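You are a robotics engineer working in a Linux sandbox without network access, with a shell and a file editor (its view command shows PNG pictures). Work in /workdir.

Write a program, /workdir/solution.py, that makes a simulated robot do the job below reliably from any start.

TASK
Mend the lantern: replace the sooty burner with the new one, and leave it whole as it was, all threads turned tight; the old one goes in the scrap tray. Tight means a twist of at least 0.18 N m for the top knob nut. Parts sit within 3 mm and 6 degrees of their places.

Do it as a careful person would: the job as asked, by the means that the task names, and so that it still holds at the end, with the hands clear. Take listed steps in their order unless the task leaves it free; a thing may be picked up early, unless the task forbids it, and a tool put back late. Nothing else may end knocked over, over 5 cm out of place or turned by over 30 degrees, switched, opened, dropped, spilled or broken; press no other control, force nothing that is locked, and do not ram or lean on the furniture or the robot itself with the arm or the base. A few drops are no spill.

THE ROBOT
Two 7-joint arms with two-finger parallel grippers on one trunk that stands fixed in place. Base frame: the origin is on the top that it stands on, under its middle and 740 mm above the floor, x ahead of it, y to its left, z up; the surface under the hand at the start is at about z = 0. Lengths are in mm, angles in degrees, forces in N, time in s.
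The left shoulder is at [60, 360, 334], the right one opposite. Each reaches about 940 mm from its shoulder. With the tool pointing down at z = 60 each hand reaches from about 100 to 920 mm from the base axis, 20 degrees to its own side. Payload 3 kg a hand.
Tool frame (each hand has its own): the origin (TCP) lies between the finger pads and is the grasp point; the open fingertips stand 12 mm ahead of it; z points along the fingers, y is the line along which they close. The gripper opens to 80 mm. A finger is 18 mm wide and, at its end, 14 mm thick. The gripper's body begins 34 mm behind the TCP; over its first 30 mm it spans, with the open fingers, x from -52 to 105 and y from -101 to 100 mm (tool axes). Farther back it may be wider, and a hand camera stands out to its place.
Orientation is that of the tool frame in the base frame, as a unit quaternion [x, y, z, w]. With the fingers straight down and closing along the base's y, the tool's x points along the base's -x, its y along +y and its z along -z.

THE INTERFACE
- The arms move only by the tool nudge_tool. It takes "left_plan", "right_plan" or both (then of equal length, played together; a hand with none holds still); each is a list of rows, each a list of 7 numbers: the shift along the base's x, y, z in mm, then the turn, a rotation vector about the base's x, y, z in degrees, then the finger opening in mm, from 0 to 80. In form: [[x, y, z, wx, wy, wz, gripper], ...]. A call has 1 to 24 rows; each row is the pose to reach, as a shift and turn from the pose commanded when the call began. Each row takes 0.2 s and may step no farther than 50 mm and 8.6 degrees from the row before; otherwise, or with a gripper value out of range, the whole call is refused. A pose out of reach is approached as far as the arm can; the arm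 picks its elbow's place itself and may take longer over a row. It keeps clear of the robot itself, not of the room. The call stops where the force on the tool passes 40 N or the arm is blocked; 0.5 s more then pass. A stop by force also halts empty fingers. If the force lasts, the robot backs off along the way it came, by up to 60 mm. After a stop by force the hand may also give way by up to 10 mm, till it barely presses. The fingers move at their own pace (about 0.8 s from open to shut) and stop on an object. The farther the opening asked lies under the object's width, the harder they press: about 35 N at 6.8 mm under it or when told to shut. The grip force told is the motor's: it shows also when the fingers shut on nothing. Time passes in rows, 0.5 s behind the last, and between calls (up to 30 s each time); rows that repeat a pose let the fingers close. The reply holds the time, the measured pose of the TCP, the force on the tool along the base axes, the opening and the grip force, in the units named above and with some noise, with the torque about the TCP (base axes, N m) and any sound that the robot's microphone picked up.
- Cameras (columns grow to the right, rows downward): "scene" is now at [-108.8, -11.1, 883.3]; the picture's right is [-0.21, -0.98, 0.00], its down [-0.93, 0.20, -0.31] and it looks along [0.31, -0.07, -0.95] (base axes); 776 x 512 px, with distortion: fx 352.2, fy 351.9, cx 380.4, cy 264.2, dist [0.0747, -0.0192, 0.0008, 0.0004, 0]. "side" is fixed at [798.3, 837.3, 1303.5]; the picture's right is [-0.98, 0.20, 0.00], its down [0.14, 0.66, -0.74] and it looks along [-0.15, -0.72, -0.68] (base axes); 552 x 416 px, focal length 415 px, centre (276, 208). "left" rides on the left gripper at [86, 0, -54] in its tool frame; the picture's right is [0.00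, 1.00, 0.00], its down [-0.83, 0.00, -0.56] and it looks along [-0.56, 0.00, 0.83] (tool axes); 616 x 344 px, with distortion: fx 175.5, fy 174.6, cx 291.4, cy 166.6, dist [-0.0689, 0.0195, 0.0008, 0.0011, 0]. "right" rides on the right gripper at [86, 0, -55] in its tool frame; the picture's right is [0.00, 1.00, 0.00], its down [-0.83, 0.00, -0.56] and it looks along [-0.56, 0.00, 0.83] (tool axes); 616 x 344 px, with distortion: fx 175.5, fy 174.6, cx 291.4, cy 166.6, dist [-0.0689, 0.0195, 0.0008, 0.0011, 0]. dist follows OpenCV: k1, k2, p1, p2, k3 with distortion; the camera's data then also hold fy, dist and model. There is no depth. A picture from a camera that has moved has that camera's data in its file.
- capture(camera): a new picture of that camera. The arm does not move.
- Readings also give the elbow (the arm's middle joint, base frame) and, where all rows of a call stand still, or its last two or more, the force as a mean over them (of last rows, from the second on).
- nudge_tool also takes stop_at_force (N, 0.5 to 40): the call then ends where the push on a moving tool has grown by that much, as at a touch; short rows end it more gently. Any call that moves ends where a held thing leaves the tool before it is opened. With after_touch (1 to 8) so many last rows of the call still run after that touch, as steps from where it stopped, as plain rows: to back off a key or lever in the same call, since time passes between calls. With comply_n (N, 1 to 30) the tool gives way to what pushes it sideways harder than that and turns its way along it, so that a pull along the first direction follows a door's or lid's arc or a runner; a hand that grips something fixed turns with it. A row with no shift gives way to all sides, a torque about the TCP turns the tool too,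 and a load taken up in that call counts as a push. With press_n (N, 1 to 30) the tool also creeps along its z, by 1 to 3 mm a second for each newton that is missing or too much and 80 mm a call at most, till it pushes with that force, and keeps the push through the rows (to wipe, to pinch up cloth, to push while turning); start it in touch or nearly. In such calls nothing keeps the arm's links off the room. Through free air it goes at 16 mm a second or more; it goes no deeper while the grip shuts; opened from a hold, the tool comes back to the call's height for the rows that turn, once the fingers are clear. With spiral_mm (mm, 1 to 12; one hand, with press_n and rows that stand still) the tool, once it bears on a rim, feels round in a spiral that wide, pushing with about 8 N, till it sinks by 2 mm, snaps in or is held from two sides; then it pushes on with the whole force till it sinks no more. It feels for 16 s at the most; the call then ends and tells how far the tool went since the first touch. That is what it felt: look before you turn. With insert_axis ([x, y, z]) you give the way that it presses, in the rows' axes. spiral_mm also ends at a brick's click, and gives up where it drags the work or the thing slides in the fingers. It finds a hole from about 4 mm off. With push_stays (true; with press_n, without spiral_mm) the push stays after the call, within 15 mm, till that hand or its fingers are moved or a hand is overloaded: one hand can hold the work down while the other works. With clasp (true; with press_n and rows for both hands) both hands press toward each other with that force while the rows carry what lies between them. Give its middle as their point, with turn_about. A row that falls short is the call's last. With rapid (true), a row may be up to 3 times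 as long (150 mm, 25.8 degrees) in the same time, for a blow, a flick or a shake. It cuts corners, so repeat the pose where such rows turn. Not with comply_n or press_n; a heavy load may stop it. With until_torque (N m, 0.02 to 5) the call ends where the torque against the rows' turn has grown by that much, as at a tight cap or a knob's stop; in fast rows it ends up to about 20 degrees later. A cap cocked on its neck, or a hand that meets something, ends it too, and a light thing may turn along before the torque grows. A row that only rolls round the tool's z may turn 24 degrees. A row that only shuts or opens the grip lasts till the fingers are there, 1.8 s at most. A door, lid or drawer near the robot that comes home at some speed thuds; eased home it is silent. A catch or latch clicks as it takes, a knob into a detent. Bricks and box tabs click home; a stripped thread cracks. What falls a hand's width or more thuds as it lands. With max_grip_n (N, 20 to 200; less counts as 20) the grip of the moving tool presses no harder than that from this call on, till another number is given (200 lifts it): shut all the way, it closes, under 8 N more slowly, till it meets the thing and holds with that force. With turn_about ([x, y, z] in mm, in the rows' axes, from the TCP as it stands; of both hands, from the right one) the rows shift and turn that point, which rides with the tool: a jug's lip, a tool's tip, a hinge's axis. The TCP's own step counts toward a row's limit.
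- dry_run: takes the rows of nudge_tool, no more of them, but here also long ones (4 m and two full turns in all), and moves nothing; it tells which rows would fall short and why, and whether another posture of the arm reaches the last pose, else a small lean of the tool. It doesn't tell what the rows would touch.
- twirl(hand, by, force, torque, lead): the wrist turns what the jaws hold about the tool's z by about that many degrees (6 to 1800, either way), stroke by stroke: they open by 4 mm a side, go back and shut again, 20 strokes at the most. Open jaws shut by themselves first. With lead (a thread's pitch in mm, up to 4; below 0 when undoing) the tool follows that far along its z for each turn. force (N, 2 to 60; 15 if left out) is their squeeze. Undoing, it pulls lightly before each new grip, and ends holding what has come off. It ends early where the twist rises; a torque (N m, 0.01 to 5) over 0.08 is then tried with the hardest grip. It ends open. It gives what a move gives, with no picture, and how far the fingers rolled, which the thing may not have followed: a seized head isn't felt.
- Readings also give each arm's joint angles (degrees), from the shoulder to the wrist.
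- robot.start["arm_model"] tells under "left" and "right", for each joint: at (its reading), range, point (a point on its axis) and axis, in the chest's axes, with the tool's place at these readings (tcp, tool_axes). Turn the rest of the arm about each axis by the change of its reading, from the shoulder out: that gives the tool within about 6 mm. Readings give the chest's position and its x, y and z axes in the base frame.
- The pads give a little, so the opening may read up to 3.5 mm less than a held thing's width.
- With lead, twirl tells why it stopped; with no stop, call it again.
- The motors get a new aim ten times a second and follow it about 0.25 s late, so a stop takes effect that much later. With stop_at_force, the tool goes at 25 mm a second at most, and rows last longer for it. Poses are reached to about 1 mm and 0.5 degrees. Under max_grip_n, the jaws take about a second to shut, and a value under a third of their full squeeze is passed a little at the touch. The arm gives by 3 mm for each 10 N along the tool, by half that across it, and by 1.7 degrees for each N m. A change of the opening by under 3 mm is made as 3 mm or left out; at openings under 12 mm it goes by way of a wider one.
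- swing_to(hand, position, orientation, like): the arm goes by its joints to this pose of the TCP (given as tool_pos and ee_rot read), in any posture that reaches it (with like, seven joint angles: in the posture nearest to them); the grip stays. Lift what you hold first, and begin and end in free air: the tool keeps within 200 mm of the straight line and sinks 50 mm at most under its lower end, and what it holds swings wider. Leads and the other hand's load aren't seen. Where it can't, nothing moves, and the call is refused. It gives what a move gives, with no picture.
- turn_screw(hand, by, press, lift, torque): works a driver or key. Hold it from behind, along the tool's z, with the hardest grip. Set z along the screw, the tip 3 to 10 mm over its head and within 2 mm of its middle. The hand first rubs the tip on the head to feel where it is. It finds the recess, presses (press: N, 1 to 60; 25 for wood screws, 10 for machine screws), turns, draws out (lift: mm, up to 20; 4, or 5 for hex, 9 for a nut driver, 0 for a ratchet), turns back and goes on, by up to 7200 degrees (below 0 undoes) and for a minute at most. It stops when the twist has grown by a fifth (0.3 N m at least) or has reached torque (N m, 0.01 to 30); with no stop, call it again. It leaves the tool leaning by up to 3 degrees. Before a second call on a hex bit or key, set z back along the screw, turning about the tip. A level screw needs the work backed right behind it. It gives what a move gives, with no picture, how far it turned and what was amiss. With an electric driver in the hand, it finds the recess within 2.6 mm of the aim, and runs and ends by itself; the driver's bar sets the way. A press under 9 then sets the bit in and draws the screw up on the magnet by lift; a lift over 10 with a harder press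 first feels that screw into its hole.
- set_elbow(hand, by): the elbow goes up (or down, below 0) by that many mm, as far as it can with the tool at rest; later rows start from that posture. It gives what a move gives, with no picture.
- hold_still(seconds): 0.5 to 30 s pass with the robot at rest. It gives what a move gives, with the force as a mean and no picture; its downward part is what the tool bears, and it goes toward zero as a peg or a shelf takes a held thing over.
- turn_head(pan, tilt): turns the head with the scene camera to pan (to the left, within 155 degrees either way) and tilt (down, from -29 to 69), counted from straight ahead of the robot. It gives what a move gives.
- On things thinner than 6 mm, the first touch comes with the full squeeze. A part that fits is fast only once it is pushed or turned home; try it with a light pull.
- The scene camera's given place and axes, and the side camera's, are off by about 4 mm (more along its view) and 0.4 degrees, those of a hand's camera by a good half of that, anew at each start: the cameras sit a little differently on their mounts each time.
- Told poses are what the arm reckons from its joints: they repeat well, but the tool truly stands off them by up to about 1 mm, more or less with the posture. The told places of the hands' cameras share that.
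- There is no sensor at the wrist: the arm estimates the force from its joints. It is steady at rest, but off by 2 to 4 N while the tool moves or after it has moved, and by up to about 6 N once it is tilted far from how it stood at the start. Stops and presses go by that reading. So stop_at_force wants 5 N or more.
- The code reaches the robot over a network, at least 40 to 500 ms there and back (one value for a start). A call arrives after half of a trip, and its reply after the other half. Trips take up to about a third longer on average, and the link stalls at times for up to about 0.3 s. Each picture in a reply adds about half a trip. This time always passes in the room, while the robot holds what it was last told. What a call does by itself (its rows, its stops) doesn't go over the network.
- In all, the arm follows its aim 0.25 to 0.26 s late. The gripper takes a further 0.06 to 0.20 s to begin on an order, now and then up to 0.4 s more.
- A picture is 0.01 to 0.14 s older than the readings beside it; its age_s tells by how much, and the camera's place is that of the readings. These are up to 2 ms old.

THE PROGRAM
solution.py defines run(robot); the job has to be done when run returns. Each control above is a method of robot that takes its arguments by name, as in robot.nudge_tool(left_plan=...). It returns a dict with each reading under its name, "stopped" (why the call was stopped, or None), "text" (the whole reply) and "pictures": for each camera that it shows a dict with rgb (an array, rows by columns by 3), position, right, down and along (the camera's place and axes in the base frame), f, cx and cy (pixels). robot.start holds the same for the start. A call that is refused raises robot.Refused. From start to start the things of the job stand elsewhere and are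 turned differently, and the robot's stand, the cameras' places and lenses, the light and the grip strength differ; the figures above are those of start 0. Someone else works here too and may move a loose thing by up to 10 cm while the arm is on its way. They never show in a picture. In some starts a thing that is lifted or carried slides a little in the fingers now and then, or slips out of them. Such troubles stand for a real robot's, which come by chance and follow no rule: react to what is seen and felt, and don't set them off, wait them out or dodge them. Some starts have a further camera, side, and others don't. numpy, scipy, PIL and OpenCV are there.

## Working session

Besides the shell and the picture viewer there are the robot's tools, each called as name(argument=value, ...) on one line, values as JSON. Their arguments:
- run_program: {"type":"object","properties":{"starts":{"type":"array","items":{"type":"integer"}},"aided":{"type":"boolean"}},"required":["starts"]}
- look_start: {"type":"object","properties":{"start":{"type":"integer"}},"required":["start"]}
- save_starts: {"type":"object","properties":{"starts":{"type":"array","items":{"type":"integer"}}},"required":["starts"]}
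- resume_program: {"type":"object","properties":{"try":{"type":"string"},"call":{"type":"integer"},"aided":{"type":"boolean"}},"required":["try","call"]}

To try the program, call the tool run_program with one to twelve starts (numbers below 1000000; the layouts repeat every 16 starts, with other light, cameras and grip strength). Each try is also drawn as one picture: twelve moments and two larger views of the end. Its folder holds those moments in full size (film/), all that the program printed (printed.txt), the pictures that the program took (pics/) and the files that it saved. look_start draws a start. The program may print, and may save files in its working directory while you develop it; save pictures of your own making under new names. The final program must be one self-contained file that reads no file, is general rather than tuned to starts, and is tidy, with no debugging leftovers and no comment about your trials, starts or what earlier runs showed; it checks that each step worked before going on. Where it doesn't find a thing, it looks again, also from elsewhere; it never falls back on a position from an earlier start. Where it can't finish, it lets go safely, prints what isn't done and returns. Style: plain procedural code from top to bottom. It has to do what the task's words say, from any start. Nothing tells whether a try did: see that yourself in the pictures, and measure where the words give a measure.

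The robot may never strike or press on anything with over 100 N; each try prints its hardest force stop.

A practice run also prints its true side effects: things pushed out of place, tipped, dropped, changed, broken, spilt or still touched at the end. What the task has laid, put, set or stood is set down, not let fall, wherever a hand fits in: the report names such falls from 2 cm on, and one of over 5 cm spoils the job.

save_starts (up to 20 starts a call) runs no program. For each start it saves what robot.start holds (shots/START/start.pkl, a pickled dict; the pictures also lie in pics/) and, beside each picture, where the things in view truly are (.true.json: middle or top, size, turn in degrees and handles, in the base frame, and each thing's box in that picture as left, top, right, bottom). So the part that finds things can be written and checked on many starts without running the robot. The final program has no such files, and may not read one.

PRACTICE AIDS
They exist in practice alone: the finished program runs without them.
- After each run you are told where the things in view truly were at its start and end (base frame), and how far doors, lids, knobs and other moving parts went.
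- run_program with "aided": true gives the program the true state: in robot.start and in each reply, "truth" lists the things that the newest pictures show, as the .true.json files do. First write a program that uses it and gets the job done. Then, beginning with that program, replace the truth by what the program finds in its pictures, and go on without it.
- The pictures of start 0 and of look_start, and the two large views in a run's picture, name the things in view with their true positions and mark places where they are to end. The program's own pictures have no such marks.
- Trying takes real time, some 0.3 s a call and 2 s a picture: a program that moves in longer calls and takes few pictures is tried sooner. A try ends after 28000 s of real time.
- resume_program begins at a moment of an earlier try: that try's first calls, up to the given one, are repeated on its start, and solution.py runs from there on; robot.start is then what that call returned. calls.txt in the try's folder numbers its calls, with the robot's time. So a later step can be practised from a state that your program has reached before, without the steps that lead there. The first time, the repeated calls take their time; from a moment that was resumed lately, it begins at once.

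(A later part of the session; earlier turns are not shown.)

run_program(starts=[208,209,210,212,213,214,215,218,220,221,222,223], aided=true)

```text
start 208: the program ran to its end; ended at 349 s after 192 calls; force stops 0; side effects: none; picture: runs/035_start208/film.png
truly, at the start (base frame, mm): hire lantern tank middle [92.0, -191.0, 99.0], turned -157.0 degrees; burner middle [127.0, -545.0, 18.0], turned -15.0 degrees; gauze mantle middle [93.0, -190.0, 117.0], turned -157.0 degrees; lantern globe middle [93.0, -190.0, 110.0], turned -157.0 degrees; lantern shade middle [93.0, -190.0, 175.0], turned -157.0 degrees; top knob nut middle [93.0, -190.0, 200.0], turned -157.0 degrees; sooty burner middle [93.0, -190.0, 87.0], turned -157.0 degrees; scrap tray top [184.0, 220.0, 4.0], turned -54.0 degrees; teal t-shirt middle [571.0, -566.0, 37.0], its own corners (two of the hem, then the upper outer ends) [[492.0, -570.0, 6.0], [564.0, -562.0, 6.0], [620.0, -664.0, 6.0], [516.0, -489.0, 6.0]], the middle of its top edge [655.0, -588.0, 10.0], 21% lying open; washing basket middle [568.0, -575.0, 40.0], turned -90.0 degrees; lantern leaflet middle [328.0, -175.0, 133.0], turned -98.0 degrees
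truly, at the end (base frame, mm): hire lantern tank middle [92.0, -191.0, 99.0], turned -157.0 degrees; burner middle [382.0, 95.0, 12.0], turned -176.0 degrees; gauze mantle middle [92.0, -191.0, 117.0], turned -157.0 degrees; lantern globe middle [92.0, -190.0, 110.0], turned -157.0 degrees; heat shield middle [93.0, -191.0, 154.0], turned -157.0 degrees; slotted chimney middle [92.0, -190.0, 161.0], turned -167.0 degrees; lantern shade middle [340.0, 300.0, 15.0], turned -169.0 degrees; top knob nut middle [179.0, -61.0, 11.0], turned 67.0 degrees; sooty burner middle [92.0, -190.0, 87.0], turned -157.0 degrees; scrap tray top [184.0, 220.0, 4.0], turned -54.0 degrees
cpu 25 Dropped('chimney') | Blocked('the left') | Blocked('the right') | Blocked('the left') | Blocked('the right') | Blocked('the left') | Blocked('the right') | Blocked('the left') | Blocked('the right') | Blocked('the left') | Blocked('the right') | Blocked('the left') | Blocked('the right') | Blocked('the left') | Blocked('the righ twist 0

start 209: the program ran to its end; ended at 787 s after 445 calls; force stops 0; side effects: none; picture: runs/035_start209/film.png
truly, at the start (base frame, mm): hire lantern tank middle [164.0, -171.0, 99.0], turned -125.0 degrees; burner middle [195.0, -345.0, 21.0], turned -171.0 degrees; lantern shade middle [165.0, -170.0, 175.0], turned -125.0 degrees; top knob nut middle [165.0, -170.0, 200.0], turned -125.0 degrees; scrap tray top [229.0, 334.0, 4.0], turned -98.0 degrees; lantern leaflet middle [440.0, 58.0, 133.0], turned -82.0 degrees; teal t-shirt middle [621.0, -416.0, 37.0], its own corners (two of the hem, then the upper outer ends) [[542.0, -420.0, 6.0], [614.0, -412.0, 6.0], [670.0, -514.0, 6.0], [566.0, -339.0, 6.0]], the middle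 of its top edge [705.0, -438.0, 10.0], 21% lying open; washing basket middle [618.0, -425.0, 40.0], turned -90.0 degrees; spare part stand middle [230.0, -383.0, 11.0], turned -115.0 degrees
truly, at the end (base frame, mm): hire lantern tank middle [166.0, -172.0, 99.0], turned -136.0 degrees; lantern shade middle [166.0, -171.0, 175.0], turned -142.0 degrees; top knob nut middle [167.0, -171.0, 200.0], turned -39.0 degrees; sooty burner middle [238.0, 331.0, 16.0], turned -143.0 degrees; scrap tray top [229.0, 334.0, 4.0], turned -98.0 degrees; spare part stand middle [230.0, -383.0, 11.0], turned -115.0 degrees; lantern leaflet middle [440.0, 58.0, 133.0], turned -82.0 degrees
cpu 34 The lantern is mended. twist 0.3

start 210: the program ran to its end; ended at 902 s after 524 calls; force stops 0; side effects: none; picture: runs/035_start210/film.png
truly, at the start (base frame, mm): hire lantern tank middle [127.0, -193.0, 99.0], turned -62.0 degrees; burner middle [193.0, -412.0, 18.0], turned -150.0 degrees; gauze mantle middle [126.0, -192.0, 117.0], turned -62.0 degrees; lantern globe middle [126.0, -192.0, 110.0], turned -62.0 degrees; heat shield middle [126.0, -192.0, 153.0], turned -62.0 degrees; lantern shade middle [126.0, -192.0, 175.0], turned -62.0 degrees; top knob nut middle [126.0, -192.0, 200.0], turned -62.0 degrees; sooty burner middle [126.0, -192.0, 87.0], turned -62.0 degrees; scrap tray top [250.0, 214.0, 4.0], turned -114.0 degrees; lantern leaflet middle [425.0, -141.0, 133.0], turned -87.0 degrees; spare part stand middle [208.0, -480.0, 11.0], turned -110.0 degrees
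truly, at the end (base frame, mm): hire lantern tank middle [129.0, -196.0, 99.0], turned -65.0 degrees; gauze mantle middle [128.0, -195.0, 117.0], turned -72.0 degrees; lantern globe middle [128.0, -195.0, 110.0], turned -64.0 degrees; heat shield middle [128.0, -194.0, 153.0], turned -59.0 degrees; lantern shade middle [128.0, -194.0, 175.0], turned -73.0 degrees; top knob nut middle [129.0, -195.0, 200.0], turned 42.0 degrees; sooty burner middle [264.0, 201.0, 16.0], turned -157.0 degrees; scrap tray top [250.0, 214.0, 4.0], turned -114.0 degrees; lantern leaflet middle [425.0, -141.0, 133.0], turned -87.0 degrees; spare part stand middle [208.0, -480.0, 11.0], turned -110.0 degrees
cpu 36 Missed('lantern') | The lantern is mended. twist 0.32

start 212: the program ran to its end; ended at 537 s after 292 calls; force stops 0; side effects: none; picture: runs/035_start212/film.png
truly, at the start (base frame, mm): hire lantern tank middle [83.0, -134.0, 99.0], turned -77.0 degrees; burner middle [247.0, -391.0, 21.0], turned 113.0 degrees; lantern shade middle [83.0, -133.0, 175.0], turned -77.0 degrees; top knob nut middle [83.0, -133.0, 200.0], turned -77.0 degrees; scrap tray top [230.0, 352.0, 4.0], turned -126.0 degrees; teal t-shirt middle [621.0, -416.0, 37.0], its own corners (two of the hem, then the upper outer ends) [[542.0, -420.0, 6.0], [614.0, -412.0, 6.0], [670.0, -514.0, 6.0], [566.0, -339.0, 6.0]], the middle of its top edge [705.0, -438.0, 10.0], 21% lying open; washing basket middle [618.0, -425.0, 40.0], turned -90.0 degrees; lantern leaflet middle [345.0, -25.0, 133.0], turned -86.0 degrees
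truly, at the end (base frame, mm): hire lantern tank middle [83.0, -134.0, 99.0], turned -76.0 degrees; burner middle [414.0, 263.0, 16.0], turned -127.0 degrees; gauze mantle middle [360.0, 320.0, 18.0], turned -13.0 degrees; lantern globe middle [121.0, 199.0, 35.0], turned -162.0 degrees; heat shield middle [59.0, 119.0, 9.0], turned -53.0 degrees; slotted chimney middle [158.0, 121.0, 12.0], turned -37.0 degrees; lantern shade middle [561.0, -140.0, 15.0], turned 24.0 degrees; top knob nut middle [180.0, 20.0, 11.0], turned 63.0 degrees; sooty burner middle [237.0, 352.0, 16.0], turned -74.0 degrees; scrap tray top [230.0, 352.0, 4.0], turned -126.0 degrees
cpu 50 Blocked('the left') | Blocked('the left') | Blocked('the left') | Dropped('globe') | Dropped('burner') | Blocked('the left') | Blocked('the right') | Blocked('the left') | Blocked('the right') | Blocked('the left') | Blocked('the right') | Blocked('the left') | Blocked('the right') | Blocked('the left') | Blocked('the right') |  twist 0

start 213: the program ran to its end; ended at 824 s after 474 calls; force stops 0; side effects: none; picture: runs/035_start213/film.png
truly, at the start (base frame, mm): hire lantern tank middle [81.0, -149.0, 99.0], turned -59.0 degrees; burner middle [245.0, -383.0, 21.0], turned -30.0 degrees; lantern globe middle [80.0, -148.0, 110.0], turned -59.0 degrees; lantern shade middle [80.0, -148.0, 175.0], turned -59.0 degrees; top knob nut middle [80.0, -148.0, 200.0], turned -59.0 degrees; sooty burner middle [80.0, -148.0, 87.0], turned -59.0 degrees; scrap tray top [209.0, 228.0, 4.0], turned -110.0 degrees; lantern leaflet middle [370.0, -116.0, 133.0], turned -77.0 degrees
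truly, at the end (base frame, mm): hire lantern tank middle [81.0, -151.0, 99.0], turned -59.0 degrees; lantern globe middle [82.0, -150.0, 110.0], turned -61.0 degrees; lantern shade middle [81.0, -150.0, 175.0], turned -60.0 degrees; top knob nut middle [81.0, -150.0, 200.0], turned -8.0 degrees; sooty burner middle [224.0, 237.0, 16.0], turned -55.0 degrees; scrap tray top [209.0, 228.0, 4.0], turned -110.0 degrees; lantern leaflet middle [370.0, -116.0, 133.0], turned -77.0 degrees
cpu 36 The lantern is mended. twist 0.35

start 214: the program ran to its end; ended at 949 s after 551 calls; force stops 0; side effects: lp old burner was dropped, not set down; picture: runs/035_start214/film.png
truly, at the start (base frame, mm): hire lantern tank middle [82.0, -199.0, 99.0], turned -91.0 degrees; burner middle [248.0, -355.0, 21.0], turned 147.0 degrees; lantern shade middle [82.0, -198.0, 175.0], turned -91.0 degrees; top knob nut middle [82.0, -198.0, 200.0], turned -91.0 degrees; scrap tray top [257.0, 272.0, 4.0], turned -104.0 degrees; lantern leaflet middle [409.0, -74.0, 133.0], turned -99.0 degrees; teal t-shirt middle [621.0, -466.0, 37.0], its own corners (two of the hem, then the upper outer ends) [[542.0, -470.0, 6.0], [614.0, -462.0, 6.0], [670.0, -564.0, 6.0], [566.0, -389.0, 6.0]], the middle of its top edge [705.0, -488.0, 10.0], 21% lying open; washing basket middle [618.0, -475.0, 40.0], turned -90.0 degrees
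truly, at the end (base frame, mm): hire lantern tank middle [82.0, -200.0, 99.0], turned -93.0 degrees; lantern shade middle [82.0, -198.0, 175.0], turned -117.0 degrees; top knob nut middle [82.0, -199.0, 200.0], turned 10.0 degrees; scrap tray top [257.0, 272.0, 4.0], turned -104.0 degrees; spare part stand middle [213.0, -399.0, 11.0], turned -85.0 degrees; lantern leaflet middle [409.0, -74.0, 133.0], turned -99.0 degrees
cpu 36 Dropped('sooty burner') | The lantern is mended. twist 0.28

start 215: the program ran to its end; ended at 841 s after 469 calls; force stops 0; side effects: none; picture: runs/035_start215/film.png
truly, at the start (base frame, mm): hire lantern tank middle [204.0, 44.0, 99.0], turned -130.0 degrees; burner middle [175.0, -282.0, 12.0], turned 107.0 degrees; gauze mantle middle [205.0, 44.0, 117.0], turned -130.0 degrees; lantern globe middle [205.0, 44.0, 110.0], turned -130.0 degrees; lantern shade middle [205.0, 44.0, 175.0], turned -130.0 degrees; top knob nut middle [205.0, 44.0, 200.0], turned -130.0 degrees; sooty burner middle [205.0, 44.0, 87.0], turned -130.0 degrees; scrap tray top [240.0, 319.0, 4.0], turned -90.0 degrees; lantern leaflet middle [454.0, 15.0, 133.0], turned -79.0 degrees; scrap tray middle [240.0, 319.0, 15.0], turned -90.0 degrees
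truly, at the end (base frame, mm): hire lantern tank middle [203.0, 44.0, 99.0], turned -130.0 degrees; burner middle [204.0, 44.0, 87.0], turned 77.0 degrees; gauze mantle middle [204.0, 45.0, 117.0], turned -130.0 degrees; lantern globe middle [204.0, 44.0, 110.0], turned -131.0 degrees; heat shield middle [204.0, 46.0, 153.0], turned 171.0 degrees; slotted chimney middle [204.0, 46.0, 160.0], turned -131.0 degrees; lantern shade middle [204.0, 45.0, 175.0], turned 109.0 degrees; top knob nut middle [204.0, 45.0, 200.0], turned -26.0 degrees; sooty burner middle [247.0, 319.0, 16.0], turned -95.0 degrees; scrap tray top [240.0, 319.0, 4.0], turned -90.0 degrees; lantern leaflet middle [454.0, 15.0, 133.0], turned -79.0 degrees; scrap tray middle [240.0, 319.0, 15.0], turned -90.0 degrees
cpu 37 Missed('nut') | The lantern is mended. twist 0.31

start 218: the program ran to its end; ended at 957 s after 578 calls; force stops 0; side effects: none; picture: runs/035_start218/film.png
truly, at the start (base frame, mm): hire lantern tank middle [87.0, -199.0, 99.0], turned -74.0 degrees; burner middle [195.0, -335.0, 21.0], turned -146.0 degrees; lantern shade middle [87.0, -198.0, 175.0], turned -74.0 degrees; top knob nut middle [87.0, -198.0, 200.0], turned -74.0 degrees; scrap tray top [225.0, 337.0, 4.0], turned -105.0 degrees; lantern leaflet middle [376.0, 14.0, 133.0], turned -91.0 degrees; teal t-shirt middle [621.0, -416.0, 37.0], its own corners (two of the hem, then the upper outer ends) [[542.0, -420.0, 6.0], [614.0, -412.0, 6.0], [670.0, -514.0, 6.0], [566.0, -339.0, 6.0]], the middle of its top edge [705.0, -438.0, 10.0], 21% lying open; washing basket middle [618.0, -425.0, 40.0], turned -90.0 degrees; spare part stand middle [231.0, -336.0, 11.0], turned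 -102.0 degrees
truly, at the end (base frame, mm): hire lantern tank middle [87.0, -199.0, 99.0], turned -74.0 degrees; lantern shade middle [87.0, -199.0, 175.0], turned -85.0 degrees; top knob nut middle [87.0, -198.0, 200.0], turned 47.0 degrees; sooty burner middle [233.0, 338.0, 16.0], turned -111.0 degrees; scrap tray top [225.0, 337.0, 4.0], turned -105.0 degrees; spare part stand middle [231.0, -336.0, 11.0], turned -102.0 degrees; lantern leaflet middle [376.0, 14.0, 133.0], turned -91.0 degrees
cpu 36 The lantern is mended. twist 0.28

start 220: the program ran to its end; ended at 892 s after 424 calls; force stops 0; side effects: none; picture: runs/035_start220/film.png
truly, at the start (base frame, mm): hire lantern tank middle [139.0, -105.0, 99.0], turned -160.0 degrees; burner middle [261.0, -476.0, 21.0], turned -50.0 degrees; gauze mantle middle [140.0, -105.0, 117.0], turned -160.0 degrees; lantern globe middle [140.0, -105.0, 110.0], turned -160.0 degrees; lantern shade middle [140.0, -105.0, 175.0], turned -160.0 degrees; top knob nut middle [140.0, -105.0, 200.0], turned -160.0 degrees; sooty burner middle [140.0, -105.0, 87.0], turned -160.0 degrees; scrap tray top [233.0, 216.0, 4.0], turned -87.0 degrees; lantern leaflet middle [418.0, -105.0, 133.0], turned -97.0 degrees; spare part stand middle [218.0, -449.0, 11.0], turned -97.0 degrees; teal t-shirt middle [621.0, -566.0, 37.0], its own corners (two of the hem, then the upper outer ends) [[542.0, -570.0, 6.0], [614.0, -562.0, 6.0], [670.0, -664.0, 6.0], [566.0, -489.0, 6.0]], the middle of its top edge [705.0, -588.0, 10.0], 21% lying open
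truly, at the end (base frame, mm): hire lantern tank middle [140.0, -105.0, 99.0], turned -161.0 degrees; lantern shade middle [141.0, -105.0, 175.0], turned -169.0 degrees; top knob nut middle [141.0, -104.0, 200.0], turned -65.0 degrees; sooty burner middle [240.0, 219.0, 16.0], turned 168.0 degrees; scrap tray top [233.0, 216.0, 4.0], turned -87.0 degrees; lantern leaflet middle [418.0, -105.0, 133.0], turned -97.0 degrees
cpu 29 The lantern is mended. twist 0.26

start 221: the program ran to its end; ended at 795 s after 441 calls; force stops 0; side effects: none; picture: runs/035_start221/film.png
truly, at the start (base frame, mm): hire lantern tank middle [129.0, 128.0, 99.0], turned -147.0 degrees; burner middle [164.0, -265.0, 21.0], turned 90.0 degrees; gauze mantle middle [129.0, 128.0, 117.0], turned -147.0 degrees; lantern globe middle [129.0, 128.0, 110.0], turned -147.0 degrees; lantern shade middle [129.0, 128.0, 175.0], turned -147.0 degrees; top knob nut middle [129.0, 128.0, 200.0], turned -147.0 degrees; sooty burner middle [129.0, 128.0, 87.0], turned -147.0 degrees; scrap tray top [263.0, 412.0, 4.0], turned -72.0 degrees; lantern leaflet middle [444.0, 84.0, 133.0], turned -81.0 degrees; scrap tray middle [263.0, 412.0, 15.0], turned -72.0 degrees
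truly, at the end (base frame, mm): hire lantern tank middle [129.0, 128.0, 99.0], turned -146.0 degrees; burner middle [130.0, 127.0, 87.0], turned 76.0 degrees; gauze mantle middle [130.0, 127.0, 117.0], turned -147.0 degrees; lantern globe middle [130.0, 128.0, 110.0], turned -157.0 degrees; heat shield middle [130.0, 128.0, 153.0], turned -156.0 degrees; lantern shade middle [130.0, 129.0, 175.0], turned -5.0 degrees; top knob nut middle [130.0, 128.0, 200.0], turned -48.0 degrees; sooty burner middle [265.0, 416.0, 16.0], turned -63.0 degrees; scrap tray top [263.0, 412.0, 4.0], turned -72.0 degrees; lantern leaflet middle [444.0, 84.0, 133.0], turned -81.0 degrees; scrap tray middle [263.0, 412.0, 15.0], turned -72.0 degrees
cpu 34 The lantern is mended. twist 0.35

start 222: the program ran to its end; ended at 919 s after 509 calls; force stops 0; side effects: none; picture: runs/035_start222/film.png
truly, at the start (base frame, mm): hire lantern tank middle [108.0, -140.0, 99.0], turned -83.0 degrees; burner middle [229.0, -538.0, 12.0], turned -37.0 degrees; lantern globe middle [108.0, -140.0, 110.0], turned -83.0 degrees; lantern shade middle [108.0, -140.0, 175.0], turned -83.0 degrees; top knob nut middle [108.0, -140.0, 200.0], turned -83.0 degrees; sooty burner middle [108.0, -140.0, 87.0], turned -83.0 degrees; scrap tray top [161.0, 189.0, 4.0], turned -71.0 degrees; lantern leaflet middle [390.0, -90.0, 133.0], turned -99.0 degrees; teal t-shirt middle [571.0, -566.0, 37.0], its own corners (two of the hem, then the upper outer ends) [[492.0, -570.0, 6.0], [564.0, -562.0, 6.0], [620.0, -664.0, 6.0], [516.0, -489.0, 6.0]], the middle of its top edge [655.0, -588.0, 10.0], 21% lying open; washing basket middle [568.0, -575.0, 40.0], turned -90.0 degrees
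truly, at the end (base frame, mm): hire lantern tank middle [109.0, -144.0, 99.0], turned -93.0 degrees; burner middle [108.0, -143.0, 87.0], turned -21.0 degrees; lantern shade middle [108.0, -143.0, 175.0], turned -157.0 degrees; top knob nut middle [109.0, -143.0, 200.0], turned -72.0 degrees; sooty burner middle [169.0, 188.0, 16.0], turned -128.0 degrees; scrap tray top [161.0, 189.0, 4.0], turned -71.0 degrees; lantern leaflet middle [390.0, -90.0, 133.0], turned -99.0 degrees; spare part stand middle [189.0, -435.0, 11.0], turned -89.0 degrees
cpu 56 Missed('burner') | Dropped('chimney') | Dropped('chimney') | The lantern is mended. twist 0.26

start 223: the program ran to its end; ended at 831 s after 500 calls; force stops 0; side effects: none; picture: runs/035_start223/film.png
truly, at the start (base frame, mm): hire lantern tank middle [27.0, -142.0, 99.0], turned -93.0 degrees; gauze mantle middle [27.0, -141.0, 117.0], turned -93.0 degrees; lantern globe middle [27.0, -141.0, 110.0], turned -93.0 degrees; heat shield middle [27.0, -141.0, 153.0], turned -93.0 degrees; lantern shade middle [27.0, -141.0, 175.0], turned -93.0 degrees; top knob nut middle [27.0, -141.0, 200.0], turned -93.0 degrees; sooty burner middle [27.0, -141.0, 87.0], turned -93.0 degrees; scrap tray top [225.0, 196.0, 4.0], turned -70.0 degrees; teal t-shirt middle [571.0, -566.0, 37.0], its own corners (two of the hem, then the upper outer ends) [[492.0, -570.0, 6.0], [564.0, -562.0, 6.0], [620.0, -664.0, 6.0], [516.0, -489.0, 6.0]], the middle of its top edge [655.0, -588.0, 10.0], 21% lying open; washing basket middle [568.0, -575.0, 40.0], turned -90.0 degrees; lantern leaflet middle [372.0, -171.0, 133.0], turned -80.0 degrees; spare part stand middle [192.0, -521.0, 11.0], turned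 -111.0 degrees
truly, at the end (base frame, mm): hire lantern tank middle [27.0, -141.0, 99.0], turned -93.0 degrees; gauze mantle middle [27.0, -140.0, 117.0], turned -79.0 degrees; lantern globe middle [28.0, -140.0, 110.0], turned -93.0 degrees; heat shield middle [27.0, -141.0, 153.0], turned -85.0 degrees; lantern shade middle [27.0, -140.0, 175.0], turned -83.0 degrees; top knob nut middle [27.0, -141.0, 200.0], turned 45.0 degrees; sooty burner middle [230.0, 197.0, 16.0], turned -96.0 degrees; scrap tray top [225.0, 196.0, 4.0], turned -70.0 degrees; lantern leaflet middle [372.0, -171.0, 133.0], turned -80.0 degrees
cpu 43 Missed('tray') | The lantern is mended. twist 0.35
```

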